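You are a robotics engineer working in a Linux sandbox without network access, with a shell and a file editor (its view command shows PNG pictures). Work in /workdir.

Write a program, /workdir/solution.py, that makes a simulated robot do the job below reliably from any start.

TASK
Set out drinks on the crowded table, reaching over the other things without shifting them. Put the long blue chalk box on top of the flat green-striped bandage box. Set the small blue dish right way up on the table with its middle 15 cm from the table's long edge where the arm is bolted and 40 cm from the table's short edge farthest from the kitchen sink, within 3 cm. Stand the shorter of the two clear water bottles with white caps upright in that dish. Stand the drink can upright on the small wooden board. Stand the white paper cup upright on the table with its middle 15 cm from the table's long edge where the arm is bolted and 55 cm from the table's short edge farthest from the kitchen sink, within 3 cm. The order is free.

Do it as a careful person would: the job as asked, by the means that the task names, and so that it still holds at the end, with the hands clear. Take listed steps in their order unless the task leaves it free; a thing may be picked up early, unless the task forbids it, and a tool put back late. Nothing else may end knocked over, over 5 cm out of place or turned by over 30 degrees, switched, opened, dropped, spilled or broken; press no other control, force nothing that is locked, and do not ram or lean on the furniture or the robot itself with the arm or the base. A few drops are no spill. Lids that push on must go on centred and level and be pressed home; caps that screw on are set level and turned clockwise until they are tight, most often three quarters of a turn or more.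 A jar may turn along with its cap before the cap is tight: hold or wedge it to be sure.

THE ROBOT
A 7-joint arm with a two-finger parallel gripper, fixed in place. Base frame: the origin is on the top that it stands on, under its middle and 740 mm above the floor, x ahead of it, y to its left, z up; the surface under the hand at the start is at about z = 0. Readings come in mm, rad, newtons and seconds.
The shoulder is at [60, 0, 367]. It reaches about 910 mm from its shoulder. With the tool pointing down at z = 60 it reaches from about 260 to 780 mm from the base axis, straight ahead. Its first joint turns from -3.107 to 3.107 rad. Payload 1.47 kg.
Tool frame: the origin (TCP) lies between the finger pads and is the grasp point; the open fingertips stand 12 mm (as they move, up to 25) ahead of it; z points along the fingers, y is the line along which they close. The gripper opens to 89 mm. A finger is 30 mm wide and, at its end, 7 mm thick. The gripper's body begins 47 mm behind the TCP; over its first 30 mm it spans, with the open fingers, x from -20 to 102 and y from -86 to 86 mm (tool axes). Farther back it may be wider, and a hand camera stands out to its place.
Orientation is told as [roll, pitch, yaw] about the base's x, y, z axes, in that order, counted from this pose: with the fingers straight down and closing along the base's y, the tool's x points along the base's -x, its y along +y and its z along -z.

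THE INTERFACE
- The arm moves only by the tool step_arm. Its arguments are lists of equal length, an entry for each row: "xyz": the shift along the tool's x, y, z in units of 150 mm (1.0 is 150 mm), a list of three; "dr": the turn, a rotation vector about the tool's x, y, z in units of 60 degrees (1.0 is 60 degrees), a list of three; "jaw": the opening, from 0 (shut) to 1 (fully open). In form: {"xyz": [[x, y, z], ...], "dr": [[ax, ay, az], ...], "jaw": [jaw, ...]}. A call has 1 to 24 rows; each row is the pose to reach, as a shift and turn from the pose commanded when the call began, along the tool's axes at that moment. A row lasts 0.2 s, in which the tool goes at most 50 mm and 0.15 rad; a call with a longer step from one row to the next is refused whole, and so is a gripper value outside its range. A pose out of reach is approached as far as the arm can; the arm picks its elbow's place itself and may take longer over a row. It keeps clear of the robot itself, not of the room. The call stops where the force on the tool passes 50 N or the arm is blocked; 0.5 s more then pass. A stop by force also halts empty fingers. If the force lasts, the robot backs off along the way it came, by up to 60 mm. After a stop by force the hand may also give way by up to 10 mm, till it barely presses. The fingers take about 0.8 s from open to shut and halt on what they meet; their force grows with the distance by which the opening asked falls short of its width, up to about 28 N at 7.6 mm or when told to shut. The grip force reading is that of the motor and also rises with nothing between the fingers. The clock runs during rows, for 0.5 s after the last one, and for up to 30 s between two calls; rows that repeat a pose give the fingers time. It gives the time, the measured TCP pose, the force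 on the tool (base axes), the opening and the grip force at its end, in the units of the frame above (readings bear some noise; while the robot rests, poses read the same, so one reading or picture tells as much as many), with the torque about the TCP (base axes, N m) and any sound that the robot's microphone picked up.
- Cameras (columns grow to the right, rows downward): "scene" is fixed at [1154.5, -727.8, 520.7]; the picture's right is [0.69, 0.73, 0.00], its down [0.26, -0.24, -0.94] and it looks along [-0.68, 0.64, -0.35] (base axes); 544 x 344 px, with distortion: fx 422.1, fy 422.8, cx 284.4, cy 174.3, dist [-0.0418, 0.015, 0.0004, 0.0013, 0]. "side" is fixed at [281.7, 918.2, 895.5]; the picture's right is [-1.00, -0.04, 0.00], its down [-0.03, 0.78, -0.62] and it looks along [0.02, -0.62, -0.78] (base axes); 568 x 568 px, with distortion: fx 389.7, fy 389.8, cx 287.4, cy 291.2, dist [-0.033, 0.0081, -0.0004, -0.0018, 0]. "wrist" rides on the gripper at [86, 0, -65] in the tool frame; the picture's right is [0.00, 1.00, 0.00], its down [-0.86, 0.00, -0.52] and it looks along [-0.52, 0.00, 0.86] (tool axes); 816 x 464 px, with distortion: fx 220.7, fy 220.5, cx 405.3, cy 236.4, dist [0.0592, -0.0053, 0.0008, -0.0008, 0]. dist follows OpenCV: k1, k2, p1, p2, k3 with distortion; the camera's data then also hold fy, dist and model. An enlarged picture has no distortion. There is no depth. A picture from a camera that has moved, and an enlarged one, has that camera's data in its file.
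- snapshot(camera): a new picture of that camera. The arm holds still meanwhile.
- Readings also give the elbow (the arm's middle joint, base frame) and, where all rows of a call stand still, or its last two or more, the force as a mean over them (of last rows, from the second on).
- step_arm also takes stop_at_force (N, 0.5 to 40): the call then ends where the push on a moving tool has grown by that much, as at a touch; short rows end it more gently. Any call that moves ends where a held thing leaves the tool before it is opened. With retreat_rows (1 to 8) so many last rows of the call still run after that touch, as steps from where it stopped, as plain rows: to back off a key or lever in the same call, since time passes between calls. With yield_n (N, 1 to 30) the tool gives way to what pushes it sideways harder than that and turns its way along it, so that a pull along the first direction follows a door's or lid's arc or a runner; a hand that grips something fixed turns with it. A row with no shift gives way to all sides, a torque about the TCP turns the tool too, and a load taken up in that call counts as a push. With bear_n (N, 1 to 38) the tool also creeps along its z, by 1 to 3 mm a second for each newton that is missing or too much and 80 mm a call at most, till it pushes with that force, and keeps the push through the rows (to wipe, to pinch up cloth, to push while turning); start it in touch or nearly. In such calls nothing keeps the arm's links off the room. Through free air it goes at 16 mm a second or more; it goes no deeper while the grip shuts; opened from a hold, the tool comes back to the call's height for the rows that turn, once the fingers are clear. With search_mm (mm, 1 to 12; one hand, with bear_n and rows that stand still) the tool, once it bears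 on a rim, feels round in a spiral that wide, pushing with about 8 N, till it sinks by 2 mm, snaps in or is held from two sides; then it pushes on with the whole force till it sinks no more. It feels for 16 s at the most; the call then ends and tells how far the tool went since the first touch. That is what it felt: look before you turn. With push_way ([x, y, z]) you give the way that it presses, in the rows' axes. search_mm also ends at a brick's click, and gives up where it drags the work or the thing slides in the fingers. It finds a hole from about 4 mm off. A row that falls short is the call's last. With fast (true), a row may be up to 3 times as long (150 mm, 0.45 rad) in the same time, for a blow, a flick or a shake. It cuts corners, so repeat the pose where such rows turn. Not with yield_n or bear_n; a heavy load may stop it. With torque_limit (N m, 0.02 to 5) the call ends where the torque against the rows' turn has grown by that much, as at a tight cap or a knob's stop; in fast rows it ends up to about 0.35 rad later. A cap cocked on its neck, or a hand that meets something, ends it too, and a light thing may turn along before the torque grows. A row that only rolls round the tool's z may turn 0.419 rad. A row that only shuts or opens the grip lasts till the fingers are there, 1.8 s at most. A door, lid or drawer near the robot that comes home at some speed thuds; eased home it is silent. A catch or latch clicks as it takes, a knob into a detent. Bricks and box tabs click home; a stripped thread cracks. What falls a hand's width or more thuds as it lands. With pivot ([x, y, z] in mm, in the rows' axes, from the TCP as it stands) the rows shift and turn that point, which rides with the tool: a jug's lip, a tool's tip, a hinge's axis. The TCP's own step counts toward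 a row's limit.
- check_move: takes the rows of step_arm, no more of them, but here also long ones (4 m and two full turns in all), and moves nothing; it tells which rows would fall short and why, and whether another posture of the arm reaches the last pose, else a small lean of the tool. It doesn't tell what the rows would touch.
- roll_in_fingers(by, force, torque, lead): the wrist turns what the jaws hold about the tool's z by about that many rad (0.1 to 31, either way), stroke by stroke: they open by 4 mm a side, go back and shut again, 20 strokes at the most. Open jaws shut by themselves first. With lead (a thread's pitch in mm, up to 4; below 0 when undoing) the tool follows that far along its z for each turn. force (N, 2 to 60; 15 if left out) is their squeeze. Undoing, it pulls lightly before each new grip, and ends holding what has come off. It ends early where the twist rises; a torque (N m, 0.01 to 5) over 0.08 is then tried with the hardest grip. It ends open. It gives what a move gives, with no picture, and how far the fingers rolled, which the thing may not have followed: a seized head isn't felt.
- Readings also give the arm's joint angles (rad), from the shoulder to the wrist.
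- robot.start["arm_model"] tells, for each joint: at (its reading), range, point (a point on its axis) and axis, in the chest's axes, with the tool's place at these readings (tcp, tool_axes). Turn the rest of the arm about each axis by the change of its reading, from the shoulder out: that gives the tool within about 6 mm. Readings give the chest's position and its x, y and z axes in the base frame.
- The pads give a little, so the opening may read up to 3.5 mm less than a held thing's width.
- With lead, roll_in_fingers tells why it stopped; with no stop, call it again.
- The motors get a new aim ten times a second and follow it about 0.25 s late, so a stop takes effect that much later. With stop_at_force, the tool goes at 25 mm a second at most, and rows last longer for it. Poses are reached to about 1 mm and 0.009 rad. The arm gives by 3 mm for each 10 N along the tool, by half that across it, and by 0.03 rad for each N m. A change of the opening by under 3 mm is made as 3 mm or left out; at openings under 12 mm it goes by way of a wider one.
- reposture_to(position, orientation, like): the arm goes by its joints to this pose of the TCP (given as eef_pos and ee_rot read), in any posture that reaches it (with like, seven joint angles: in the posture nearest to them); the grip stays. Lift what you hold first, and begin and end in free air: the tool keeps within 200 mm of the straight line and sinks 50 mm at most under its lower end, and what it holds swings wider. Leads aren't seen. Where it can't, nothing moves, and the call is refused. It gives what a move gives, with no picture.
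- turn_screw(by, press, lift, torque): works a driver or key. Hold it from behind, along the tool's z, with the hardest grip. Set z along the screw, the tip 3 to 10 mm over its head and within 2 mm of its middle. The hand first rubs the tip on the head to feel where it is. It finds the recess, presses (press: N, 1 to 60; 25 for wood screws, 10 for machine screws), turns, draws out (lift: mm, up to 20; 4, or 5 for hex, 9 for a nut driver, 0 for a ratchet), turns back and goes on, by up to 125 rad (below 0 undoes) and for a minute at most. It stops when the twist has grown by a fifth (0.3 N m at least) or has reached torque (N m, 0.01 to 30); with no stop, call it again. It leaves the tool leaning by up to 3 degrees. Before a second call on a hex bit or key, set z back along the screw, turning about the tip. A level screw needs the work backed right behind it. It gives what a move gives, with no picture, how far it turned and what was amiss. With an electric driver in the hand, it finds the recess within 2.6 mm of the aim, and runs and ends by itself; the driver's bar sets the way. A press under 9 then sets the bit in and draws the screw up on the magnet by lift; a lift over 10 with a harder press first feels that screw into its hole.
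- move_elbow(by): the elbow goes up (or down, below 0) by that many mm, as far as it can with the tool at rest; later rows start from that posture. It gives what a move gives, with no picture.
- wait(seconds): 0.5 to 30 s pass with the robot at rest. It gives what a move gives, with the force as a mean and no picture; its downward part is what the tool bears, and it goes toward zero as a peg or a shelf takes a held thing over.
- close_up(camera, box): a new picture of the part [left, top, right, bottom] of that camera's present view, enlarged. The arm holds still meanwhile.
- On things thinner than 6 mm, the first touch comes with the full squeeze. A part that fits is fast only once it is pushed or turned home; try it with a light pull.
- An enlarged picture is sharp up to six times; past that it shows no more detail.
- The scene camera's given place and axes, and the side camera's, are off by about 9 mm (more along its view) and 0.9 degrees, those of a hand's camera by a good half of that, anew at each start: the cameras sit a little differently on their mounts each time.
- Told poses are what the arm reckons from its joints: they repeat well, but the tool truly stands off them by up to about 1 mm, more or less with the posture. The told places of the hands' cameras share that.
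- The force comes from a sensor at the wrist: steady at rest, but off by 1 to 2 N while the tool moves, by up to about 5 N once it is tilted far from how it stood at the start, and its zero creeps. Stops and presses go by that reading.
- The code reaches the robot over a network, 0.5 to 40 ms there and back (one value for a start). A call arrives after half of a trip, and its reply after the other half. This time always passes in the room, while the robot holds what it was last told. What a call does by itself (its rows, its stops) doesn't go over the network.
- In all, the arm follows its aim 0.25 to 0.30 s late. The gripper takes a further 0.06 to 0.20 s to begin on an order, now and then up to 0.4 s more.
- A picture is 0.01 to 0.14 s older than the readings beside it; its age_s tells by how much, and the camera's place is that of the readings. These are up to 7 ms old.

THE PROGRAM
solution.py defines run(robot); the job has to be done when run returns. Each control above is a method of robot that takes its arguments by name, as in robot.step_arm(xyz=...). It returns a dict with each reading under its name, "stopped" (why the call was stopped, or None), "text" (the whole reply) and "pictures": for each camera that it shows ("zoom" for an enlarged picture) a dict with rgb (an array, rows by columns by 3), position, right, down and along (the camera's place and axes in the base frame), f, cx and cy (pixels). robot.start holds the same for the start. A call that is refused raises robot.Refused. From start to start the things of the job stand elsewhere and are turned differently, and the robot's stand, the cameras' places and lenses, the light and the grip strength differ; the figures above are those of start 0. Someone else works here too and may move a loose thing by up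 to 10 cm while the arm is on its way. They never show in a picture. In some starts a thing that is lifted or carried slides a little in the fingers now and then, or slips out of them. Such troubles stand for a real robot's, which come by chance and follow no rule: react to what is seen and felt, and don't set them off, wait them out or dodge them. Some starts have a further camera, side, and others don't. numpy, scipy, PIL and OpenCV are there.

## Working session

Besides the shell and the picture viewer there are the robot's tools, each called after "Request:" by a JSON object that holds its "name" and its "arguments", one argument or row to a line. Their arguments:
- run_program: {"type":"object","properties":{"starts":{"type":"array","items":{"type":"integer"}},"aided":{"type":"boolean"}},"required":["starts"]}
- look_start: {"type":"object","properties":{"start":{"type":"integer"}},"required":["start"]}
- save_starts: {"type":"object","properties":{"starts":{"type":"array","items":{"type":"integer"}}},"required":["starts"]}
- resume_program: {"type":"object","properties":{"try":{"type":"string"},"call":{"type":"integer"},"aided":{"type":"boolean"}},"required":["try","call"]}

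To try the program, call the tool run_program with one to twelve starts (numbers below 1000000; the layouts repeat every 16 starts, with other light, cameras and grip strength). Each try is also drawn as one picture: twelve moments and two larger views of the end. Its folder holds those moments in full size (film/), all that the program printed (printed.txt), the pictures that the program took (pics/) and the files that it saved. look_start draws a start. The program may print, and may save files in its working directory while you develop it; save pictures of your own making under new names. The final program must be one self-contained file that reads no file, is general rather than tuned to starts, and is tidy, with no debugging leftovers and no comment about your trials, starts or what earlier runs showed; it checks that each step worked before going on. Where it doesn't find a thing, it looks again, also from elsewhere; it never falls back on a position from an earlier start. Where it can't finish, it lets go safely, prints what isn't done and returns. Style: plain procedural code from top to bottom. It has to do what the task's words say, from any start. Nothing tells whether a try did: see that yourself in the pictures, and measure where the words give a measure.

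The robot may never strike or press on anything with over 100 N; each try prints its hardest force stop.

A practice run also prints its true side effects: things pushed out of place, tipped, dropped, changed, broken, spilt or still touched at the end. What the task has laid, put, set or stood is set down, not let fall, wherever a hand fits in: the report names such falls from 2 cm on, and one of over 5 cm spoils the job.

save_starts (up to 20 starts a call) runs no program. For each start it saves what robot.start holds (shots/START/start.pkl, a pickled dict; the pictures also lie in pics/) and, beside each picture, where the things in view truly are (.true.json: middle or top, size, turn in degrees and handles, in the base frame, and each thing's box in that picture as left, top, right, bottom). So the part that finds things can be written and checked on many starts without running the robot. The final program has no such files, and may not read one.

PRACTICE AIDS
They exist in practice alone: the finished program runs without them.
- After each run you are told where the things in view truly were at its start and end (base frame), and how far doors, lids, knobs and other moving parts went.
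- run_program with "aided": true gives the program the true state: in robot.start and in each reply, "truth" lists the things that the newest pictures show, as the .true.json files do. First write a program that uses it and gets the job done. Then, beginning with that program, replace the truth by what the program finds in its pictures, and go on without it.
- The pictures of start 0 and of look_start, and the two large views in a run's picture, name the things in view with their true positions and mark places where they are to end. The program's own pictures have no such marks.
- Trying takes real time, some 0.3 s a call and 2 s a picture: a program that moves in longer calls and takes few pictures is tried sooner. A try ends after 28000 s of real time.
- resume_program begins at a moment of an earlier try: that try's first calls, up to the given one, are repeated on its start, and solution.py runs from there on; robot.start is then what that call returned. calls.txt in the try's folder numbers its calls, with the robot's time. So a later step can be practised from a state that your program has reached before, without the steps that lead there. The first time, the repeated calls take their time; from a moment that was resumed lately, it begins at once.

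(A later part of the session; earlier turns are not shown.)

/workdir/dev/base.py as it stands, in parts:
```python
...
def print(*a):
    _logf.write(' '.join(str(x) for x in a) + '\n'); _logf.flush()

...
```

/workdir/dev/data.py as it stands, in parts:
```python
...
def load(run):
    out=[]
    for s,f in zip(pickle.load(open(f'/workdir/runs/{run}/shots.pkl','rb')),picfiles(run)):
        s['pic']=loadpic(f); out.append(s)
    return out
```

Request:
{"name": "run_program", "arguments": {
  "starts": [121,123,127,130,117,115,112,110,103,120,138,129],
  "aided": true
}}

```text
start 121: the program ran to its end; ended at 650 s after 501 calls; force stops 0; side effects: none; picture: runs/013_start121/film.png
truly, at the start (base frame, mm): blue chalk box middle [226.0, 469.0, 43.0], turned 88.0 degrees; bandage box middle [216.0, 718.0, 31.0], turned 78.0 degrees; blue dish middle [218.0, 558.0, 24.0], turned 90.0 degrees; bare table strip top [0.0, 170.0, 0.0], turned 90.0 degrees; small water bottle middle [312.0, 776.0, 63.0], turned 40.0 degrees; drink can middle [242.0, 181.0, 53.0], turned 23.0 degrees; small wooden board middle [222.0, 498.0, 6.0], turned 90.0 degrees; paper cup middle [626.0, 443.0, 80.0], turned 63.0 degrees; low grey mug middle [351.0, 360.0, 32.0], turned 115.0 degrees; green cup middle [382.0, 461.0, 29.0], turned 145.0 degrees; toothbrush middle [500.0, 419.0, 69.0], turned 117.0 degrees; white mug middle [455.0, 321.0, 42.0], turned -83.0 degrees; red tin lid middle [505.0, 399.0, 52.0], turned to -0.0 degrees (shut 0.0, open 108.0); vitamin bottle cap middle [521.0, 302.0, 71.0], turned -165.0 degrees; large glasses case lid middle [368.0, 597.0, 45.0], turned to -0.0 degrees (shut 0.0, open 108.0); red tin middle [505.0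, 399.0, 19.0], turned 119.0 degrees
truly, at the end (base frame, mm): blue chalk box middle [215.0, 716.0, 59.0], turned 78.0 degrees; bandage box middle [216.0, 718.0, 31.0], turned 78.0 degrees; blue dish middle [27.0, 407.0, 13.0], turned 110.0 degrees; bare table strip top [0.0, 170.0, 0.0], turned 90.0 degrees; small water bottle middle [28.0, 406.0, 67.0], turned 63.0 degrees; drink can middle [222.0, 497.0, 64.0], turned 49.0 degrees; small wooden board middle [222.0, 498.0, 6.0], turned 90.0 degrees; paper cup middle [27.0, 274.0, 35.0], turned -92.0 degrees; red wooden block middle [232.0, 629.0, 21.0], turned 90.0 degrees; small water bottle cap middle [28.0, 406.0, 128.0], turned 63.0 degrees; large glasses case lid middle [368.0, 597.0, 45.0], turned to -0.0 degrees (shut 0.0, open 108.0); white memo pad middle [226.0, 716.0, 10.0], turned 82.0 degrees; large glasses case middle [368.0, 597.0, 14.0], turned 28.0 degrees; green cup middle [382.0, 461.0, 29.0], turned 145.0 degrees; water bottle cap middle [438.0, 764.0, 186.0], turned 55.0 degrees; green cup middle [386.0, 716.0, 29.0], turned -27.0 degrees
truly, parts that move: red tin lid turns from 0 (shut) to 108 (open) degrees: -0 at the start, -0 to -0 on the way, -0 at the end; large glasses case lid turns from 0 (shut) to 108 (open) degrees: -0 at the start, -0 to -0 on the way, -0 at the end; flashlight switch slides from 0 (shut) to 7 (open) mm: -0 at the start, -0 to -0 on the way, -0 at the end; small glasses case lid turns from 0 (shut) to 108 (open) degrees: -0 at the start, -0 to -0 on the way, -0 at the end; thick catalog cover turns from 0 (shut) to 175 (open) degrees: -0 at the start, -0 to -0 on the way, -0 at the end; phone lid turns from 0 (shut) to 155 (open) degrees: -0 at the start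, -0 to -0 on the way, -0 at the end
The chalk box is in its place.
The blue dish is in its place.
The drink can is in its place.
The paper cup is in its place.
The short water bottle is in its place.

start 123: the program ran to its end; ended at 420 s after 332 calls; force stops 0; side effects: none; picture: runs/013_start123/film.png
truly, at the start (base frame, mm): blue chalk box middle [526.0, 207.0, 43.0], turned 43.0 degrees; bandage box middle [696.0, 390.0, 31.0], turned 33.0 degrees; blue dish middle [584.0, 276.0, 24.0], turned 45.0 degrees; bare table strip top [156.0, 156.0, 0.0], turned 45.0 degrees; small water bottle middle [805.0, 363.0, 63.0], turned -5.0 degrees; drink can middle [313.0, 57.0, 53.0], turned 39.0 degrees; small wooden board middle [545.0, 230.0, 6.0], turned 45.0 degrees; paper cup middle [791.0, -94.0, 80.0], turned 18.0 degrees
truly, at the end (base frame, mm): blue chalk box middle [695.0, 388.0, 59.0], turned 32.0 degrees; bandage box middle [696.0, 390.0, 31.0], turned 33.0 degrees; blue dish middle [340.0, 302.0, 13.0], turned 64.0 degrees; bare table strip top [156.0, 156.0, 0.0], turned 45.0 degrees; small water bottle middle [341.0, 301.0, 67.0], turned 17.0 degrees; drink can middle [544.0, 229.0, 64.0], turned 52.0 degrees; small wooden board middle [545.0, 230.0, 6.0], turned 45.0 degrees; paper cup middle [231.0, 195.0, 35.0], turned -136.0 degrees; red wooden block middle [644.0, 316.0, 21.0], turned 45.0 degrees; small water bottle cap middle [341.0, 301.0, 128.0], turned 17.0 degrees; large glasses case lid middle [718.0, 197.0, 45.0], turned to -0.0 degrees (shut 0.0, open 108.0); white memo pad middle [702.0, 382.0, 10.0], turned 37.0 degrees; large glasses case middle [718.0, 197.0, 14.0], turned -17.0 degrees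; green cup middle [632.0, 91.0, 29.0], turned 100.0 degrees; water bottle cap middle [885.0, 266.0, 186.0], turned 10.0 degrees; green cup middle [815.0, 268.0, 29.0], turned -72.0 degrees
truly, parts that move: flashlight switch slides from 0 (shut) to 7 (open) mm: -0 at the start, -0 to -0 on the way, -0 at the end; red tin lid turns from 0 (shut) to 108 (open) degrees: -0 at the start, -0 to -0 on the way, -0 at the end; thick catalog cover turns from 0 (shut) to 175 (open) degrees: -0 at the start, -0 to -0 on the way, -0 at the end; large glasses case lid turns from 0 (shut) to 108 (open) degrees: -0 at the start, -0 to -0 on the way, -0 at the end; phone lid turns from 0 (shut) to 155 (open) degrees: -0 at the start, -0 to -0 on the way, -0 at the end
The chalk box is in its place.
The blue dish is in its place.
The drink can is in its place.
The paper cup is in its place.
The short water bottle is in its place.

start 127: the program did not end by itself; ended at 39 s after 36 calls; force stops 0; side effects: blue box doesn't lie flat; picture: runs/013_start127/film.png
truly, at the start (base frame, mm): blue chalk box middle [526.0, 207.0, 43.0], turned 43.0 degrees; bandage box middle [696.0, 390.0, 31.0], turned 33.0 degrees; blue dish middle [584.0, 276.0, 24.0], turned 45.0 degrees; bare table strip top [156.0, 156.0, 0.0], turned 45.0 degrees; small water bottle middle [805.0, 363.0, 63.0], turned -5.0 degrees; drink can middle [307.0, -13.0, 53.0], turned -54.0 degrees; small wooden board middle [544.0, 231.0, 6.0], turned 45.0 degrees; paper cup middle [791.0, -94.0, 80.0], turned 18.0 degrees
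truly, at the end (base frame, mm): blue chalk box middle [526.0, 207.0, 43.0], turned 43.0 degrees; bandage box middle [696.0, 390.0, 31.0], turned 33.0 degrees; blue dish middle [584.0, 276.0, 24.0], turned 45.0 degrees; bare table strip top [156.0, 156.0, 0.0], turned 45.0 degrees; small water bottle middle [805.0, 363.0, 63.0], turned -5.0 degrees; drink can middle [307.0, -13.0, 53.0], turned -54.0 degrees; small wooden board middle [544.0, 231.0, 6.0], turned 45.0 degrees; paper cup middle [791.0, -94.0, 80.0], turned 18.0 degrees; low grey mug middle [538.0, 42.0, 32.0], turned 70.0 degrees; green cup middle [632.0, 91.0, 29.0], turned 100.0 degrees; toothbrush middle [685.0, -22.0, 69.0], turned 72.0 degrees; white mug middle [584.0, -60.0, 42.0], turned -128.0 degrees; large glasses case lid middle [718.0, 197.0, 45.0], turned to -0.0 degrees (shut 0.0, open 108.0); red tin lid middle [675.0, -40.0, 52.0], turned to -0.0 degrees (shut 0.0, open 108.0); vitamin bottle cap middle [617.0, -120.0, 71.0], turned 150.0 degrees; red wooden block middle [644.0, 316.0, 21.0], turned 45.0 degrees
truly, parts that move: flashlight switch slides from 0 (shut) to 7 (open) mm: -0 at the start, -0 to -0 on the way, -0 at the end; red tin lid turns from 0 (shut) to 108 (open) degrees: -0 at the start, -0 to -0 on the way, -0 at the end; thick catalog cover turns from 0 (shut) to 175 (open) degrees: -0 at the start, -0 to -0 on the way, -0 at the end; large glasses case lid turns from 0 (shut) to 108 (open) degrees: -0 at the start, -0 to -0 on the way, -0 at the end; phone lid turns from 0 (shut) to 155 (open) degrees: -0 at the start, -0 to -0 on the way, -0 at the end

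start 130: the program ran to its end; ended at 428 s after 332 calls; force stops 0; side effects: none; picture: runs/013_start130/film.png
truly, at the start (base frame, mm): blue chalk box middle [526.0, 207.0, 43.0], turned 43.0 degrees; bandage box middle [696.0, 390.0, 31.0], turned 33.0 degrees; blue dish middle [584.0, 276.0, 24.0], turned 45.0 degrees; bare table strip top [156.0, 156.0, 0.0], turned 45.0 degrees; small water bottle middle [805.0, 363.0, 63.0], turned -5.0 degrees; drink can middle [376.0, 197.0, 53.0], turned 137.0 degrees; small wooden board middle [545.0, 230.0, 6.0], turned 45.0 degrees; paper cup middle [791.0, -94.0, 80.0], turned 18.0 degrees
truly, at the end (base frame, mm): blue chalk box middle [694.0, 389.0, 59.0], turned 33.0 degrees; bandage box middle [696.0, 390.0, 31.0], turned 33.0 degrees; blue dish middle [340.0, 304.0, 13.0], turned 52.0 degrees; bare table strip top [156.0, 156.0, 0.0], turned 45.0 degrees; small water bottle middle [343.0, 306.0, 67.0], turned 20.0 degrees; drink can middle [545.0, 230.0, 64.0], turned 131.0 degrees; small wooden board middle [545.0, 230.0, 6.0], turned 45.0 degrees; paper cup middle [233.0, 196.0, 35.0], turned -136.0 degrees; red wooden block middle [644.0, 316.0, 21.0], turned 45.0 degrees; small water bottle cap middle [343.0, 306.0, 128.0], turned 20.0 degrees; large glasses case lid middle [718.0, 197.0, 45.0], turned to -0.0 degrees (shut 0.0, open 108.0); white memo pad middle [702.0, 382.0, 10.0], turned 37.0 degrees; large glasses case middle [718.0, 197.0, 14.0], turned -17.0 degrees; green cup middle [632.0, 91.0, 29.0], turned 100.0 degrees; water bottle cap middle [885.0, 266.0, 186.0], turned 10.0 degrees; green cup middle [815.0, 268.0, 29.0], turned -72.0 degrees
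truly, parts that move: flashlight switch slides from 0 (shut) to 7 (open) mm: -0 at the start, -0 to -0 on the way, -0 at the end; red tin lid turns from 0 (shut) to 108 (open) degrees: -0 at the start, -0 to -0 on the way, -0 at the end; thick catalog cover turns from 0 (shut) to 175 (open) degrees: -0 at the start, -0 to -0 on the way, -0 at the end; large glasses case lid turns from 0 (shut) to 108 (open) degrees: -0 at the start, -0 to -0 on the way, -0 at the end; phone lid turns from 0 (shut) to 155 (open) degrees: -0 at the start, -0 to -0 on the way, -0 at the end
The chalk box is in its place.
The blue dish is in its place.
The drink can is in its place.
The paper cup is in its place.
The short water bottle is in its place.

start 117: the program ran to its end; ended at 424 s after 333 calls; force stops 0; side effects: none; picture: runs/013_start117/film.png
truly, at the start (base frame, mm): blue chalk box middle [526.0, 207.0, 43.0], turned 43.0 degrees; bandage box middle [696.0, 390.0, 31.0], turned 33.0 degrees; blue dish middle [584.0, 276.0, 24.0], turned 45.0 degrees; bare table strip top [156.0, 156.0, 0.0], turned 45.0 degrees; small water bottle middle [805.0, 363.0, 63.0], turned -5.0 degrees; drink can middle [338.0, 61.0, 53.0], turned -171.0 degrees; small wooden board middle [545.0, 230.0, 6.0], turned 45.0 degrees; paper cup middle [791.0, -94.0, 80.0], turned 18.0 degrees; red wooden block middle [644.0, 316.0, 21.0], turned 45.0 degrees; low grey mug middle [538.0, 41.0, 32.0], turned 70.0 degrees
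truly, at the end (base frame, mm): blue chalk box middle [693.0, 390.0, 59.0], turned 33.0 degrees; bandage box middle [696.0, 390.0, 31.0], turned 33.0 degrees; blue dish middle [341.0, 304.0, 13.0], turned 66.0 degrees; bare table strip top [156.0, 156.0, 0.0], turned 45.0 degrees; small water bottle middle [341.0, 305.0, 67.0], turned 15.0 degrees; drink can middle [543.0, 231.0, 64.0], turned -158.0 degrees; small wooden board middle [545.0, 230.0, 6.0], turned 45.0 degrees; paper cup middle [234.0, 199.0, 35.0], turned 164.0 degrees; red wooden block middle [644.0, 316.0, 21.0], turned 45.0 degrees; small water bottle cap middle [341.0, 305.0, 128.0], turned 15.0 degrees; large glasses case lid middle [718.0, 197.0, 45.0], turned to -0.0 degrees (shut 0.0, open 108.0); white memo pad middle [702.0, 382.0, 10.0], turned 37.0 degrees; large glasses case middle [718.0, 197.0, 14.0], turned -17.0 degrees; green cup middle [632.0, 91.0, 29.0], turned 100.0 degrees; water bottle cap middle [885.0, 266.0, 186.0], turned 10.0 degrees; green cup middle [815.0, 268.0, 29.0], turned -72.0 degrees
truly, parts that move: flashlight switch slides from 0 (shut) to 7 (open) mm: -0 at the start, -0 to -0 on the way, -0 at the end; red tin lid turns from 0 (shut) to 108 (open) degrees: -0 at the start, -0 to -0 on the way, -0 at the end; thick catalog cover turns from 0 (shut) to 175 (open) degrees: -0 at the start, -0 to -0 on the way, -0 at the end; large glasses case lid turns from 0 (shut) to 108 (open) degrees: -0 at the start, -0 to -0 on the way, -0 at the end; phone lid turns from 0 (shut) to 155 (open) degrees: -0 at the start, -0 to -0 on the way, -0 at the end
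The chalk box is in its place.
The blue dish is in its place.
The drink can is in its place.
The paper cup is in its place.
The short water bottle is in its place.

start 115: the program ran to its end; ended at 417 s after 329 calls; force stops 0; side effects: none; picture: runs/013_start115/film.png
truly, at the start (base frame, mm): blue chalk box middle [491.0, 172.0, 43.0], turned 43.0 degrees; bandage box middle [660.0, 355.0, 31.0], turned 33.0 degrees; blue dish middle [549.0, 240.0, 24.0], turned 45.0 degrees; bare table strip top [120.0, 120.0, 0.0], turned 45.0 degrees; small water bottle middle [769.0, 328.0, 63.0], turned -5.0 degrees; drink can middle [338.0, 126.0, 53.0], turned -17.0 degrees; small wooden board middle [509.0, 195.0, 6.0], turned 45.0 degrees; paper cup middle [756.0, -129.0, 80.0], turned 18.0 degrees; low grey mug middle [503.0, 6.0, 32.0], turned 70.0 degrees; green cup middle [596.0, 56.0, 29.0], turned 100.0 degrees; white mug middle [549.0, -95.0, 42.0], turned -128.0 degrees; green cup middle [441.0, -157.0, 29.0], turned -139.0 degrees; toothbrush middle [649.0, -57.0, 69.0], turned 72.0 degrees; vitamin bottle cap middle [582.0, -155.0, 71.0], turned 150.0 degrees; marker cap middle [384.0, -217.0, 72.0], turned -24.0 degrees; red tin lid middle [640.0, -75.0, 52.0], turned to -0.0 degrees (shut 0.0, open 108.0)
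truly, at the end (base frame, mm): blue chalk box middle [658.0, 355.0, 59.0], turned 33.0 degrees; bandage box middle [661.0, 355.0, 31.0], turned 33.0 degrees; blue dish middle [305.0, 269.0, 13.0], turned 37.0 degrees; bare table strip top [120.0, 120.0, 0.0], turned 45.0 degrees; small water bottle middle [305.0, 270.0, 67.0], turned 33.0 degrees; drink can middle [508.0, 196.0, 64.0], turned -18.0 degrees; small wooden board middle [509.0, 195.0, 6.0], turned 45.0 degrees; paper cup middle [206.0, 162.0, 35.0], turned -162.0 degrees; small water bottle cap middle [305.0, 270.0, 128.0], turned 33.0 degrees; red wooden block middle [609.0, 281.0, 21.0], turned 45.0 degrees; large glasses case lid middle [682.0, 162.0, 45.0], turned to -0.0 degrees (shut 0.0, open 108.0); white memo pad middle [666.0, 346.0, 10.0], turned 37.0 degrees; large glasses case middle [682.0, 162.0, 14.0], turned -17.0 degrees; green cup middle [596.0, 56.0, 29.0], turned 100.0 degrees; water bottle cap middle [850.0, 231.0, 186.0], turned 10.0 degrees; green cup middle [779.0, 233.0, 29.0], turned -72.0 degrees
truly, parts that move: red tin lid turns from 0 (shut) to 108 (open) degrees: -0 at the start, -0 to -0 on the way, -0 at the end; flashlight switch slides from 0 (shut) to 7 (open) mm: -0 at the start, -0 to -0 on the way, -0 at the end; thick catalog cover turns from 0 (shut) to 175 (open) degrees: -0 at the start, -0 to -0 on the way, -0 at the end; large glasses case lid turns from 0 (shut) to 108 (open) degrees: -0 at the start, -0 to -0 on the way, -0 at the end; phone lid turns from 0 (shut) to 155 (open) degrees: -0 at the start, -0 to -0 on the way, -0 at the end
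The chalk box is in its place.
The blue dish is in its place.
The drink can is in its place.
The paper cup is in its place.
The short water bottle is in its place.

start 112: the program ran to its end; ended at 501 s after 399 calls; force stops 0; side effects: none; picture: runs/013_start112/film.png
truly, at the start (base frame, mm): blue chalk box middle [491.0, 172.0, 43.0], turned 43.0 degrees; bandage box middle [660.0, 355.0, 31.0], turned 33.0 degrees; blue dish middle [549.0, 240.0, 24.0], turned 45.0 degrees; bare table strip top [120.0, 120.0, 0.0], turned 45.0 degrees; small water bottle middle [769.0, 328.0, 63.0], turned -5.0 degrees; drink can middle [322.0, 25.0, 53.0], turned 104.0 degrees; small wooden board middle [509.0, 195.0, 6.0], turned 45.0 degrees; paper cup middle [756.0, -129.0, 80.0], turned 18.0 degrees; red wooden block middle [609.0, 281.0, 21.0], turned 45.0 degrees; small water bottle cap middle [769.0, 328.0, 124.0], turned -5.0 degrees; white memo pad middle [666.0, 346.0, 10.0], turned 37.0 degrees; large glasses case lid middle [682.0, 162.0, 45.0], turned to -0.0 degrees (shut 0.0, open 108.0); large glasses case middle [682.0, 162.0, 14.0], turned -17.0 degrees; green cup middle [596.0, 56.0, 29.0], turned 100.0 degrees; low grey mug middle [503.0, 6.0, 32.0], turned 70.0 degrees; water bottle cap middle [850.0, 231.0, 186.0], turned 10.0 degrees
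truly, at the end (base frame, mm): blue chalk box middle [659.0, 354.0, 59.0], turned 33.0 degrees; bandage box middle [661.0, 355.0, 31.0], turned 33.0 degrees; blue dish middle [304.0, 268.0, 13.0], turned 37.0 degrees; bare table strip top [120.0, 120.0, 0.0], turned 45.0 degrees; small water bottle middle [303.0, 270.0, 67.0], turned 33.0 degrees; drink can middle [509.0, 194.0, 64.0], turned 122.0 degrees; small wooden board middle [509.0, 195.0, 6.0], turned 45.0 degrees; paper cup middle [199.0, 168.0, 35.0], turned -163.0 degrees; small water bottle cap middle [303.0, 270.0, 128.0], turned 33.0 degrees; red wooden block middle [609.0, 281.0, 21.0], turned 45.0 degrees; large glasses case lid middle [682.0, 162.0, 45.0], turned to -0.0 degrees (shut 0.0, open 108.0); white memo pad middle [666.0, 346.0, 10.0], turned 37.0 degrees; large glasses case middle [682.0, 162.0, 14.0], turned -17.0 degrees; green cup middle [596.0, 56.0, 29.0], turned 100.0 degrees; water bottle cap middle [850.0, 231.0, 186.0], turned 10.0 degrees; green cup middle [779.0, 233.0, 29.0], turned -72.0 degrees
truly, parts that move: large glasses case lid turns from 0 (shut) to 108 (open) degrees: -0 at the start, -0 to -0 on the way, -0 at the end; flashlight switch slides from 0 (shut) to 7 (open) mm: -0 at the start, -0 to -0 on the way, -0 at the end; red tin lid turns from 0 (shut) to 108 (open) degrees: -0 at the start, -0 to -0 on the way, -0 at the end; thick catalog cover turns from 0 (shut) to 175 (open) degrees: -0 at the start, -0 to -0 on the way, -0 at the end; phone lid turns from 0 (shut) to 155 (open) degrees: -0 at the start, -0 to -0 on the way, -0 at the end
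The chalk box is in its place.
The blue dish is in its place.
The drink can is in its place.
The paper cup is in its place.
The short water bottle is in its place.

start 110: the program ran to its end; ended at 494 s after 401 calls; force stops 0; side effects: none; picture: runs/013_start110/film.png
truly, at the start (base frame, mm): blue chalk box middle [469.0, -226.0, 43.0], turned -2.0 degrees; bandage box middle [718.0, -216.0, 31.0], turned -12.0 degrees; blue dish middle [558.0, -218.0, 24.0], turned 0.0 degrees; bare table strip top [170.0, 0.0, 0.0], turned 0.0 degrees; small water bottle middle [776.0, -312.0, 63.0], turned -50.0 degrees; drink can middle [199.0, -135.0, 53.0], turned -45.0 degrees; small wooden board middle [498.0, -222.0, 6.0], turned 0.0 degrees; paper cup middle [443.0, -626.0, 80.0], turned -27.0 degrees; red wooden block middle [629.0, -232.0, 21.0], turned 0.0 degrees; low grey mug middle [360.0, -351.0, 32.0], turned 25.0 degrees; green cup middle [461.0, -382.0, 29.0], turned 55.0 degrees; large glasses case lid middle [597.0, -368.0, 45.0], turned to -0.0 degrees (shut 0.0, open 108.0); large glasses case middle [597.0, -368.0, 14.0], turned -62.0 degrees; white memo pad middle [716.0, -226.0, 10.0], turned -8.0 degrees; small water bottle cap middle [776.0, -312.0, 124.0], turned -50.0 degrees; white mug middle [321.0, -455.0, 42.0], turned -173.0 degrees
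truly, at the end (base frame, mm): blue chalk box middle [716.0, -214.0, 59.0], turned -12.0 degrees; bandage box middle [718.0, -216.0, 31.0], turned -12.0 degrees; blue dish middle [406.0, -23.0, 13.0], turned -156.0 degrees; bare table strip top [170.0, 0.0, 0.0], turned 0.0 degrees; small water bottle middle [407.0, -23.0, 67.0], turned -30.0 degrees; drink can middle [498.0, -221.0, 64.0], turned -57.0 degrees; small wooden board middle [498.0, -222.0, 6.0], turned 0.0 degrees; paper cup middle [256.0, -24.0, 35.0], turned 155.0 degrees; small water bottle cap middle [407.0, -23.0, 128.0], turned -30.0 degrees; red wooden block middle [629.0, -232.0, 21.0], turned 0.0 degrees; white memo pad middle [716.0, -226.0, 10.0], turned -8.0 degrees; large glasses case lid middle [597.0, -368.0, 45.0], turned to -0.0 degrees (shut 0.0, open 108.0); large glasses case middle [597.0, -368.0, 14.0], turned -62.0 degrees; green cup middle [461.0, -382.0, 29.0], turned 55.0 degrees; water bottle cap middle [764.0, -438.0, 186.0], turned -35.0 degrees; green cup middle [716.0, -387.0, 29.0], turned -117.0 degrees
truly, parts that move: large glasses case lid turns from 0 (shut) to 108 (open) degrees: -0 at the start, -0 to -0 on the way, -0 at the end; flashlight switch slides from 0 (shut) to 7 (open) mm: -0 at the start, -0 to -0 on the way, -0 at the end; red tin lid turns from 0 (shut) to 108 (open) degrees: -0 at the start, -0 to -0 on the way, -0 at the end; thick catalog cover turns from 0 (shut) to 175 (open) degrees: -0 at the start, -0 to -0 on the way, -0 at the end; phone lid turns from 0 (shut) to 155 (open) degrees: -0 at the start, -0 to -0 on the way, -0 at the end
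The chalk box is in its place.
The blue dish is in its place.
The drink can is in its place.
The paper cup is in its place.
The short water bottle is in its place.

start 103: the program ran to its end; ended at 681 s after 565 calls; force stops 0; side effects: none; picture: runs/013_start103/film.png
truly, at the start (base frame, mm): blue chalk box middle [519.0, -226.0, 43.0], turned -2.0 degrees; bandage box middle [768.0, -216.0, 31.0], turned -12.0 degrees; blue dish middle [608.0, -218.0, 24.0], turned 0.0 degrees; bare table strip top [220.0, 0.0, 0.0], turned 0.0 degrees; small water bottle middle [826.0, -312.0, 63.0], turned -50.0 degrees; drink can middle [273.0, -130.0, 53.0], turned -9.0 degrees; small wooden board middle [548.0, -222.0, 6.0], turned 0.0 degrees; paper cup middle [493.0, -626.0, 80.0], turned -27.0 degrees; low grey mug middle [410.0, -351.0, 32.0], turned 25.0 degrees; white mug middle [371.0, -455.0, 42.0], turned -173.0 degrees; green cup middle [511.0, -382.0, 29.0], turned 55.0 degrees; toothbrush middle [469.0, -500.0, 69.0], turned 27.0 degrees; vitamin bottle cap middle [352.0, -521.0, 71.0], turned 105.0 degrees; red tin lid middle [449.0, -505.0, 52.0], turned to -0.0 degrees (shut 0.0, open 108.0); green cup middle [251.0, -423.0, 29.0], turned 176.0 degrees; red tin middle [449.0, -505.0, 19.0], turned 29.0 degrees
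truly, at the end (base frame, mm): blue chalk box middle [765.0, -216.0, 59.0], turned -12.0 degrees; bandage box middle [768.0, -216.0, 31.0], turned -12.0 degrees; blue dish middle [456.0, -27.0, 13.0], turned 18.0 degrees; bare table strip top [220.0, 0.0, 0.0], turned 0.0 degrees; small water bottle middle [457.0, -28.0, 67.0], turned -33.0 degrees; drink can middle [548.0, -223.0, 64.0], turned 2.0 degrees; small wooden board middle [548.0, -222.0, 6.0], turned 0.0 degrees; paper cup middle [299.0, -26.0, 35.0], turned -136.0 degrees; small water bottle cap middle [457.0, -28.0, 128.0], turned -33.0 degrees; red wooden block middle [679.0, -232.0, 21.0], turned 0.0 degrees; large glasses case lid middle [647.0, -368.0, 45.0], turned to -0.0 degrees (shut 0.0, open 108.0); white memo pad middle [766.0, -226.0, 10.0], turned -8.0 degrees; large glasses case middle [647.0, -368.0, 14.0], turned -62.0 degrees; green cup middle [511.0, -382.0, 29.0], turned 55.0 degrees; water bottle cap middle [814.0, -438.0, 186.0], turned -35.0 degrees; green cup middle [766.0, -387.0, 29.0], turned -117.0 degrees
truly, parts that move: red tin lid turns from 0 (shut) to 108 (open) degrees: -0 at the start, -0 to -0 on the way, -0 at the end; flashlight switch slides from 0 (shut) to 7 (open) mm: -0 at the start, -0 to -0 on the way, -0 at the end; thick catalog cover turns from 0 (shut) to 175 (open) degrees: -0 at the start, -0 to -0 on the way, -0 at the end; large glasses case lid turns from 0 (shut) to 108 (open) degrees: -0 at the start, -0 to -0 on the way, -0 at the end; phone lid turns from 0 (shut) to 155 (open) degrees: -0 at the start, -0 to -0 on the way, -0 at the end
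The chalk box is in its place.
The blue dish is in its place.
The drink can is in its place.
Not done: the paper cup is not in its place.
The short water bottle is in its place.

start 120: the program ran to its end; ended at 419 s after 333 calls; force stops 0; side effects: none; picture: runs/013_start120/film.png
truly, at the start (base frame, mm): blue chalk box middle [469.0, -226.0, 43.0], turned -2.0 degrees; bandage box middle [718.0, -216.0, 31.0], turned -12.0 degrees; blue dish middle [558.0, -218.0, 24.0], turned 0.0 degrees; bare table strip top [170.0, 0.0, 0.0], turned 0.0 degrees; small water bottle middle [776.0, -312.0, 63.0], turned -50.0 degrees; drink can middle [216.0, -175.0, 53.0], turned 90.0 degrees; small wooden board middle [498.0, -222.0, 6.0], turned 0.0 degrees; paper cup middle [443.0, -626.0, 80.0], turned -27.0 degrees
truly, at the end (base frame, mm): blue chalk box middle [716.0, -215.0, 59.0], turned -12.0 degrees; bandage box middle [718.0, -216.0, 31.0], turned -12.0 degrees; blue dish middle [404.0, -26.0, 13.0], turned -160.0 degrees; bare table strip top [170.0, 0.0, 0.0], turned 0.0 degrees; small water bottle middle [404.0, -27.0, 67.0], turned -31.0 degrees; drink can middle [498.0, -222.0, 64.0], turned 82.0 degrees; small wooden board middle [498.0, -222.0, 6.0], turned 0.0 degrees; paper cup middle [254.0, -26.0, 35.0], turned -126.0 degrees; small water bottle cap middle [404.0, -27.0, 128.0], turned -31.0 degrees; red wooden block middle [629.0, -232.0, 21.0], turned 0.0 degrees; large glasses case lid middle [597.0, -368.0, 45.0], turned to -0.0 degrees (shut 0.0, open 108.0); white memo pad middle [716.0, -226.0, 10.0], turned -8.0 degrees; large glasses case middle [597.0, -368.0, 14.0], turned -62.0 degrees; green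 cup middle [461.0, -382.0, 29.0], turned 55.0 degrees; water bottle cap middle [764.0, -438.0, 186.0], turned -35.0 degrees; green cup middle [716.0, -387.0, 29.0], turned -117.0 degrees
truly, parts that move: flashlight switch slides from 0 (shut) to 7 (open) mm: -0 at the start, -0 to -0 on the way, -0 at the end; red tin lid turns from 0 (shut) to 108 (open) degrees: -0 at the start, -0 to -0 on the way, -0 at the end; thick catalog cover turns from 0 (shut) to 175 (open) degrees: -0 at the start, -0 to -0 on the way, -0 at the end; large glasses case lid turns from 0 (shut) to 108 (open) degrees: -0 at the start, -0 to -0 on the way, -0 at the end; phone lid turns from 0 (shut) to 155 (open) degrees: -0 at the start, -0 to -0 on the way, -0 at the end
The chalk box is in its place.
The blue dish is in its place.
The drink can is in its place.
The paper cup is in its place.
The short water bottle is in its place.

start 138: the program did not end by itself; ended at 41 s after 37 calls; force stops 0; side effects: blue box doesn't lie flat; picture: runs/013_start138/film.png
truly, at the start (base frame, mm): blue chalk box middle [469.0, -226.0, 43.0], turned -2.0 degrees; bandage box middle [718.0, -216.0, 31.0], turned -12.0 degrees; blue dish middle [558.0, -218.0, 24.0], turned 0.0 degrees; bare table strip top [170.0, 0.0, 0.0], turned 0.0 degrees; small water bottle middle [776.0, -312.0, 63.0], turned -50.0 degrees; drink can middle [159.0, -160.0, 53.0], turned 68.0 degrees; small wooden board middle [498.0, -222.0, 6.0], turned 0.0 degrees; paper cup middle [443.0, -626.0, 80.0], turned -27.0 degrees; marker cap middle [118.0, -425.0, 72.0], turned -69.0 degrees; vitamin bottle cap middle [302.0, -521.0, 71.0], turned 105.0 degrees; green cup middle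 [201.0, -423.0, 29.0], turned 176.0 degrees; flashlight switch middle [175.0, -537.0, 60.0], slid to -0.0 (shut 0.0, open 7.0); white mug middle [321.0, -455.0, 42.0], turned -173.0 degrees; low grey mug middle [360.0, -351.0, 32.0], turned 25.0 degrees; flashlight middle [181.0, -547.0, 47.0], turned 101.0 degrees; green marker middle [84.0, -442.0, 47.0], turned -69.0 degrees
truly, at the end (base frame, mm): blue chalk box middle [469.0, -226.0, 43.0], turned -2.0 degrees; bandage box middle [718.0, -216.0, 31.0], turned -12.0 degrees; blue dish middle [558.0, -218.0, 24.0], turned 0.0 degrees; bare table strip top [170.0, 0.0, 0.0], turned 0.0 degrees; small water bottle middle [776.0, -312.0, 63.0], turned -50.0 degrees; drink can middle [159.0, -160.0, 53.0], turned 68.0 degrees; small wooden board middle [498.0, -222.0, 6.0], turned 0.0 degrees; paper cup middle [443.0, -626.0, 80.0], turned -27.0 degrees; red wooden block middle [629.0, -232.0, 21.0], turned 0.0 degrees; large glasses case lid middle [597.0, -368.0, 45.0], turned to -0.0 degrees (shut 0.0, open 108.0); green cup middle [461.0, -382.0, 29.0], turned 55.0 degrees; low grey mug middle [360.0, -351.0, 32.0], turned 25.0 degrees; large glasses case middle [597.0, -368.0, 14.0], turned -62.0 degrees; small water bottle cap middle [776.0, -312.0, 124.0], turned -50.0 degrees; toothbrush middle [419.0, -500.0, 69.0], turned 27.0 degrees; water bottle cap middle [764.0, -438.0, 186.0], turned -35.0 degrees
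truly, parts that move: flashlight switch slides from 0 (shut) to 7 (open) mm: -0 at the start, -0 to -0 on the way, -0 at the end; red tin lid turns from 0 (shut) to 108 (open) degrees: -0 at the start, -0 to -0 on the way, -0 at the end; thick catalog cover turns from 0 (shut) to 175 (open) degrees: -0 at the start, -0 to -0 on the way, -0 at the end; large glasses case lid turns from 0 (shut) to 108 (open) degrees: -0 at the start, -0 to -0 on the way, -0 at the end

start 129: the program did not end by itself; ended at 39 s after 36 calls; force stops 0; side effects: blue box doesn't lie flat; picture: runs/013_start129/film.png
truly, at the start (base frame, mm): blue chalk box middle [491.0, 172.0, 43.0], turned 43.0 degrees; bandage box middle [661.0, 355.0, 31.0], turned 33.0 degrees; blue dish middle [549.0, 240.0, 24.0], turned 45.0 degrees; bare table strip top [120.0, 120.0, 0.0], turned 45.0 degrees; small water bottle middle [769.0, 328.0, 63.0], turned -5.0 degrees; drink can middle [307.0, 109.0, 53.0], turned -79.0 degrees; small wooden board middle [509.0, 195.0, 6.0], turned 45.0 degrees; paper cup middle [756.0, -130.0, 80.0], turned 18.0 degrees; vitamin bottle cap middle [582.0, -155.0, 71.0], turned 150.0 degrees; marker cap middle [384.0, -217.0, 72.0], turned -24.0 degrees; white mug middle [549.0, -95.0, 42.0], turned -128.0 degrees; green cup middle [441.0, -157.0, 29.0], turned -139.0 degrees; low grey mug middle [503.0, 6.0, 32.0], turned 70.0 degrees; flashlight switch middle [503.0, -256.0, 60.0], slid to -0.0 (shut 0.0, open 7.0); toothbrush middle [649.0, -57.0, 69.0], turned 72.0 degrees; red tin lid middle [640.0, -75.0, 52.0], turned to -0.0 degrees (shut 0.0, open 108.0)
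truly, at the end (base frame, mm): blue chalk box middle [491.0, 172.0, 43.0], turned 43.0 degrees; bandage box middle [661.0, 355.0, 31.0], turned 33.0 degrees; blue dish middle [549.0, 240.0, 24.0], turned 45.0 degrees; bare table strip top [120.0, 120.0, 0.0], turned 45.0 degrees; small water bottle middle [769.0, 328.0, 63.0], turned -5.0 degrees; drink can middle [307.0, 109.0, 53.0], turned -79.0 degrees; small wooden board middle [509.0, 195.0, 6.0], turned 45.0 degrees; paper cup middle [756.0, -130.0, 80.0], turned 18.0 degrees; low grey mug middle [503.0, 6.0, 32.0], turned 70.0 degrees; green cup middle [596.0, 55.0, 29.0], turned 100.0 degrees; large glasses case lid middle [682.0, 162.0, 45.0], turned to -0.0 degrees (shut 0.0, open 108.0); toothbrush middle [649.0, -57.0, 69.0], turned 72.0 degrees; red wooden block middle [609.0, 281.0, 21.0], turned 45.0 degrees; large glasses case middle [682.0, 162.0, 14.0], turned -17.0 degrees; white mug middle [549.0, -95.0, 42.0], turned -128.0 degrees; red tin lid middle [640.0, -75.0, 52.0], turned to -0.0 degrees (shut 0.0, open 108.0)
truly, parts that move: flashlight switch slides from 0 (shut) to 7 (open) mm: -0 at the start, -0 to -0 on the way, -0 at the end; red tin lid turns from 0 (shut) to 108 (open) degrees: -0 at the start, -0 to -0 on the way, -0 at the end; thick catalog cover turns from 0 (shut) to 175 (open) degrees: -0 at the start, -0 to -0 on the way, -0 at the end; large glasses case lid turns from 0 (shut) to 108 (open) degrees: -0 at the start, -0 to -0 on the way, -0 at the end; phone lid turns from 0 (shut) to 155 (open) degrees: -0 at the start, -0 to -0 on the way, -0 at the end
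```

```bash
cd /workdir; for k in 127 138 129; do tail -n 1 runs/013_start$k/log.txt | cut -c1-120; tail -n 2 runs/013_start$k/printed.txt; done; cat /sys/fs/cgroup/memory.events /sys/fs/cgroup/memory.max /sys/fs/cgroup/memory.peak 2>/dev/null | tr '\n' ' '; dmesg 2>/dev/null | grep -i "kill" | tail -3 | cut -c1-200; for k in 121 112 110 103; do echo == $k; grep -B1 -A1 "FALSE\|NOT FOUND\|SHORT\|REFUSED\|moved\|False\|lookalike" runs/013_start$k/log.txt | grep -v '^--' | cut -c5-125 | head -24; done
```

```text
 36 p12   39s search chalk box r620 0.55 [525,206,43] t15 err[-0.5,-1.1,0.3] T16 | 0.46 d25
 37 p12   41s search bandage box r620 0.69 [718,-216,30] t0 err[-0.1,-0.3,-1.3] T0
 36 p12   40s search bandage box r620 0.74 [658,356,31] t0 err[-3.3,0.6,0.3] T0
== 121
p28  150s still_there blue dish True 0.67 d1.0
p28  154s    moved: blue dish [9,-25,19] tilt 45
p28  154s    stopped: stopped in row 17: the force on the  [205,513,50] F [0.0,0.1,0.5] w 30.1
p28  156s    moved: blue dish [4,-5,-19] tilt 0
p28  158s take blue dish FALSE w30.1 ff0.1 q[1.2,0.1,0.1,2.3,-0.0,0.5,-1.6]
p31  168s search blue dish r140 0.84 [231,529,24] t0 err[0.0,1.1,-0.5] T0
p31  168s work_on blue dish -> False
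p34  177s search blue dish r140 0.84 [231,529,23] t0 err[0.1,1.1,-0.6] T0
p56  304s    stopped: stopped in row 7: the held thing lef [626,444,139] F [0.1,-0.4,-0.5] w 66.9
p56  304s carry FALSE
p56  305s    stopped: stopped in row 3: the held thing lef [626,444,156] F [0.0,-0.5,-0.2] w 65.9
p56  305s carry FALSE
p59  319s search paper cup r140 fallen 0.64 [616,444,78] t0 err[-0.3,1.6,-2.3] T0 | 0.47 d70
p59  319s work_on paper cup -> False
p62  328s search paper cup r140 fallen 0.61 [616,441,77] t4 err[-0.2,-0.8,-2.7] T0 | 0.45 d71
p63  337s still_there paper cup True 0.47 d3.5
p64  342s still_there paper cup FALSE 0.36 d7.4
p64  346s take paper cup FALSE w88.8 ff0.0 q[0.7,0.8,-0.0,1.1,0.1,1.1,2.6]
p67  356s search paper cup r140 fallen 0.59 [616,443,78] t0 err[-0.2,0.9,-2.0] T0
p67  356s work_on paper cup -> False
p70  366s search paper cup r140 fallen 0.63 [616,441,77] t4 err[-0.1,-0.5,-3.1] T0
p71  374s still_there paper cup True 0.47 d4.0
p72  379s still_there paper cup FALSE 0.36 d8.1
p72  383s take paper cup FALSE w88.8 ff0.0 q[0.7,0.8,-0.0,1.1,0.1,1.1,2.6]
== 112
p20  103s    stopped: stopped in row 11: the held thing le [487,168,112] F [0.3,0.3,0.0] w 0.0
p20  103s carry FALSE
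p23  114s search chalk box r140 fallen 0.57 [496,169,43] t15 err[-0.5,-0.1,-0.4] T15 | 0.35 d60
p23  114s work_on chalk box -> False
p26  127s search bandage box r140 0.70 [658,354,30] t0 err[-1.9,-1.4,-0.8] T0
p38  192s plan blue dish cost 0.9 [497,26,43,17,90,0] w7/30
p38  198s    moved: blue dish [-16,-26,0] tilt 0
p39  198s still_there blue dish FALSE 0.40 d32.2
p39  203s take blue dish FALSE w30.0 ff0.2 q[0.5,-0.1,-0.0,2.5,-0.0,0.5,-1.6]
p42  211s search blue dish r140 0.81 [533,216,22] t0 err[-0.9,-0.3,-1.6] T0
p42  211s work_on blue dish -> False
p45  220s search blue dish r140 0.82 [533,216,23] t0 err[-0.9,-0.4,-1.2] T0
== 110
p38  206s plan drink can cost 1.5 [194,-44,75,-16,29,-9] w53/80
p39  211s still_there drink can FALSE 0.43 d7.4
p39  214s take drink can FALSE w80.4 ff0.0 q[-0.7,-0.7,0.1,2.8,-0.1,1.3,-0.4]
p42  221s search drink can r140 0.35 [200,-134,52] t0 err[0.6,1.1,-0.8] T0 | 0.17 d123
p42  221s work_on drink can -> False
p45  229s search wooden board r140 0.64 [499,-221,9] t0 err[0.8,0.8,2.9] T0
p48  237s plan drink can cost 1.5 [195,-44,76,-16,29,-9] w53/80
p49  242s still_there drink can FALSE 0.42 d8.4
p49  246s take drink can FALSE w80.4 ff0.0 q[-0.7,-0.7,0.1,2.8,-0.1,1.3,-0.4]
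p52  253s search drink can r140 0.36 [201,-134,54] t3 err[2.1,0.7,1.5] T0
p52  253s work_on drink can -> False
p55  262s search wooden board r140 0.65 [499,-221,9] t0 err[0.7,0.8,2.7] T0
== 103
p49  257s    stopped: stopped in row 8: the held thing lef [493,-627,144] F [0.0,0.3,-0.1] w 66.0
p49  257s carry FALSE
p52  268s search paper cup r140 fallen 0.83 [493,-628,79] t0 err[0.5,0.5,-0.7] T0 | 0.62 d70
p52  268s work_on paper cup -> False
p55  275s search paper cup r140 fallen 0.81 [494,-628,80] t0 err[0.8,0.2,-0.5] T0 | 0.62 d70
p57  288s take paper cup True w69.2 ff9.1 q[-0.9,1.1,-0.0,1.0,0.0,0.7,-0.0]
p57  290s carry FALSE
p60  303s search paper cup r140 fallen 0.81 [498,-633,79] t0 err[0.5,0.2,-1.1] T0 | 0.62 d70
p60  303s work_on paper cup -> False
p63  311s search paper cup r140 fallen 0.80 [498,-633,79] t0 err[0.5,-0.0,-0.6] T0 | 0.61 d70
p65  321s still_there paper cup True 0.58 d0.2
p65  323s    moved: paper cup [2,-2,2] tilt 0
p65  323s take paper cup True w68.4 ff5.2 q[-1.0,1.1,0.0,1.1,-0.0,0.5,0.0]
p65  326s carry FALSE
p68  338s search paper cup r140 fallen 0.75 [505,-636,78] t0 err[0.7,0.3,-2.3] T0 | 0.57 d70
p71  347s search paper cup r140 fallen 0.70 [505,-636,77] t0 err[0.8,0.5,-2.7] T0 | 0.53 d70
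p71  347s work_on paper cup -> False
p74  356s search paper cup r140 fallen 0.70 [505,-636,77] t0 err[0.8,0.5,-2.7] T0
p76  366s still_there paper cup True 0.61 d0.7
p76  372s take paper cup FALSE w88.4 ff0.0 q[-0.9,0.9,-0.0,1.1,0.0,0.8,-0.0]
p79  380s search paper cup r140 fallen 0.70 [505,-636,77] t0 err[1.3,-0.2,-2.9] T0
p79  380s work_on paper cup -> False
p82  387s search paper cup r140 fallen 0.71 [505,-636,78] t0 err[1.3,0.0,-2.4] T0 | 0.38 d27
p84  403s take paper cup True w67.1 ff5.1 q[-0.8,1.2,-0.3,1.1,-0.2,0.5,-2.3]
```

```bash
cd /workdir && grep "paper cup\|carry\|set_down\|stopped" runs/013_start103/log.txt | grep -v "search\|work_on" | cut -c1-125 | tail -n +7; tail -n 9 runs/013_start103/log.txt | grep cup| cut -c1-125; cat > dev/calls.py <<'E'
import pickle,sys,numpy as np
run,a,b=sys.argv[1],int(sys.argv[2]),int(sys.argv[3]);name=sys.argv[4] if len(sys.argv)>4 else ''
start,calls=pickle.load(open(f'/workdir/runs/{run}/calls.pkl','rb'))
for n,(c,kw,r) in enumerate(calls,1):
    if a<=n<=b and r and 'eef_pos' in r and c not in('wait','close_up'):
        print(n,c[:4],len(kw.get('jaw',[])),r['clock'],np.rint(r['eef_pos']),np.degrees(r['ee_rot']).round(),r['contact_force'],r['gripper_width'],r['finger_force'],(r['stopped'] or '')[11:30],[(t['centre'],t['tilt']) for t in r.get('truth') or [] if t['name']==name])
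E
python dev/calls.py 013_start103 174 180 'paper cup';python dev/calls.py 013_start103 206 211 'paper cup'; python dev/calls.py 013_start103 237 242 'paper cup'
```

```text
184 p47  242s plan paper cup cost 2.0 [762,-55,102,18,0,0] w69/89
188 p48  248s still_there paper cup True 0.76 d0.5
191 p49  253s still_there paper cup True 0.57 d1.2
192 p49  255s take paper cup True w67.1 ff5.5 q[-1.0,1.1,-0.0,1.0,0.0,0.7,-0.0]
193 p49  257s    stopped: stopped in row 8: the held thing lef [493,-627,144] F [0.0,0.3,-0.1] w 66.0
193 p49  257s carry FALSE
214 p55  275s plan paper cup cost 2.0 [763,-55,102,18,0,0] w69/89
218 p56  281s still_there paper cup True 0.75 d0.6
221 p57  286s still_there paper cup True 0.58 d1.1
222 p57  288s    stopped: stopped in row 2: the held thing lef [494,-628,102] F [0.0,0.1,0.0] w 69.2
222 p57  288s take paper cup True w69.2 ff9.1 q[-0.9,1.1,-0.0,1.0,0.0,0.7,-0.0]
223 p57  290s carry FALSE
244 p63  311s plan paper cup cost 2.1 [770,-55,101,24,0,0] w69/89
248 p64  316s still_there paper cup True 0.75 d0.2
251 p65  321s still_there paper cup True 0.58 d0.2
252 p65  323s    moved: paper cup [2,-2,2] tilt 0
252 p65  323s take paper cup True w68.4 ff5.2 q[-1.0,1.1,0.0,1.1,-0.0,0.5,0.0]
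253 p65  326s carry FALSE
283 p74  356s plan paper cup cost 2.1 [776,-55,99,24,0,0] w69/89
287 p75  361s still_there paper cup True 0.73 d1.1
290 p76  366s still_there paper cup True 0.61 d0.7
294 p76  372s take paper cup FALSE w88.4 ff0.0 q[-0.9,0.9,-0.0,1.1,0.0,0.8,-0.0]
312 p82  387s plan paper cup cost 3.7 [776,-55,100,27,153,-14] w69/89
316 p83  396s still_there paper cup True 0.60 d3.5
319 p84  401s still_there paper cup True 0.30 d4.7
320 p84  403s take paper cup True w67.1 ff5.1 q[-0.8,1.2,-0.3,1.1,-0.2,0.5,-2.3]
321 p84  406s carry FALSE
351 p93  435s plan paper cup cost 3.7 [778,-55,99,27,153,-14] w69/89
355 p94  444s still_there paper cup True 0.58 d3.4
358 p95  449s still_there paper cup True 0.31 d5.0
359 p95  451s    stopped: stopped in row 2: the held thing lef [506,-637,99] F [-0.2,0.1,-0.6] w 67.6
359 p95  451s take paper cup True w67.6 ff9.1 q[-0.8,1.2,-0.2,1.1,-0.2,0.5,-2.3]
360 p95  453s    stopped: stopped in row 7: the held thing lef [505,-637,139] F [-0.1,0.4,-0.5] w 67.1
360 p95  453s carry FALSE
371 p95  468s    stopped: stopped in row 12: the force on the  [304,-27,81] F [0.6,0.2,-0.6] w 66.3
372 p95  469s set_down True [246,-6,81,-30,0,0] dz24.4 F[0.7,-0.8,4.4] q[-0.2,0.3,0.0,2.6,-0.0,0.8,0.0]
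384 p98  481s find paper cup NOT FOUND
411 p107 511s is_lookalike paper cup 0.38 was 0.41
429 p113 532s plan paper cup cost 0.6 [238,-6,51,-7,-31,0] w69/89
433 p114 538s still_there paper cup True 0.37 d1.9
436 p115 543s still_there paper cup FALSE 0.18 d14.0
439 p115 548s take paper cup FALSE w88.9 ff0.0 q[-0.1,-0.6,0.0,2.8,0.0,1.1,0.5]
488 p127 605s    stopped: stopped in row 22: the force on the  [454,-28,130] F [-0.3,0.3,-0.7] w 29.6
489 p127 606s set_down True [394,-4,130,36,0,0] dz2.8 F[-0.1,0.2,-0.5] q[-0.1,0.3,0.0,2.9,0.0,-0.7,-0.0]
528 p139 642s search paper cup r140 fallen 0.36 [297,-27,29] t7 err[-1.6,-1.4,-6.2] T0 | 0.26 d70
175 repo 0 233.7 [ 459. -370.  255.] [ -0.  18. 137.] [0.3, 0.1, -0.3] 79.6 0.1  [([493.0, -626.0, 80.0], 0)]
176 repo 0 235.3 [ 402. -623.  256.] [  0.  21. 119.] [-0.2, -0.1, -0.3] 79.6 0.0  [([493.0, -626.0, 80.0], 0)]
179 repo 0 238.2 [ 522. -541.  255.] [ -0.  21. 130.] [0.0, 0.0, -0.1] 79.6 0.0  [([493.0, -626.0, 80.0], 0)]
206 repo 0 269.9 [ 402. -626.  255.] [ -0.  21. 119.] [0.2, 0.2, -0.2] 88.9 0.1  [([493.0, -628.0, 80.0], 0)]
209 repo 0 271.9 [ 524. -541.  255.] [  0.  21. 131.] [0.1, 1.4, -0.6] 88.9 0.1  [([493.0, -628.0, 80.0], 0)]
239 repo 0 307.9 [ 529. -546.  254.] [  0.  22. 131.] [0.4, 0.6, -0.4] 88.9 0.1  [([498.0, -633.0, 80.0], 0)]
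242 repo 0 310.1 [ 407. -501.  255.] [  0.  15. 125.] [0.0, 0.1, -0.4] 88.9 0.0  [([498.0, -633.0, 80.0], 0)]
```

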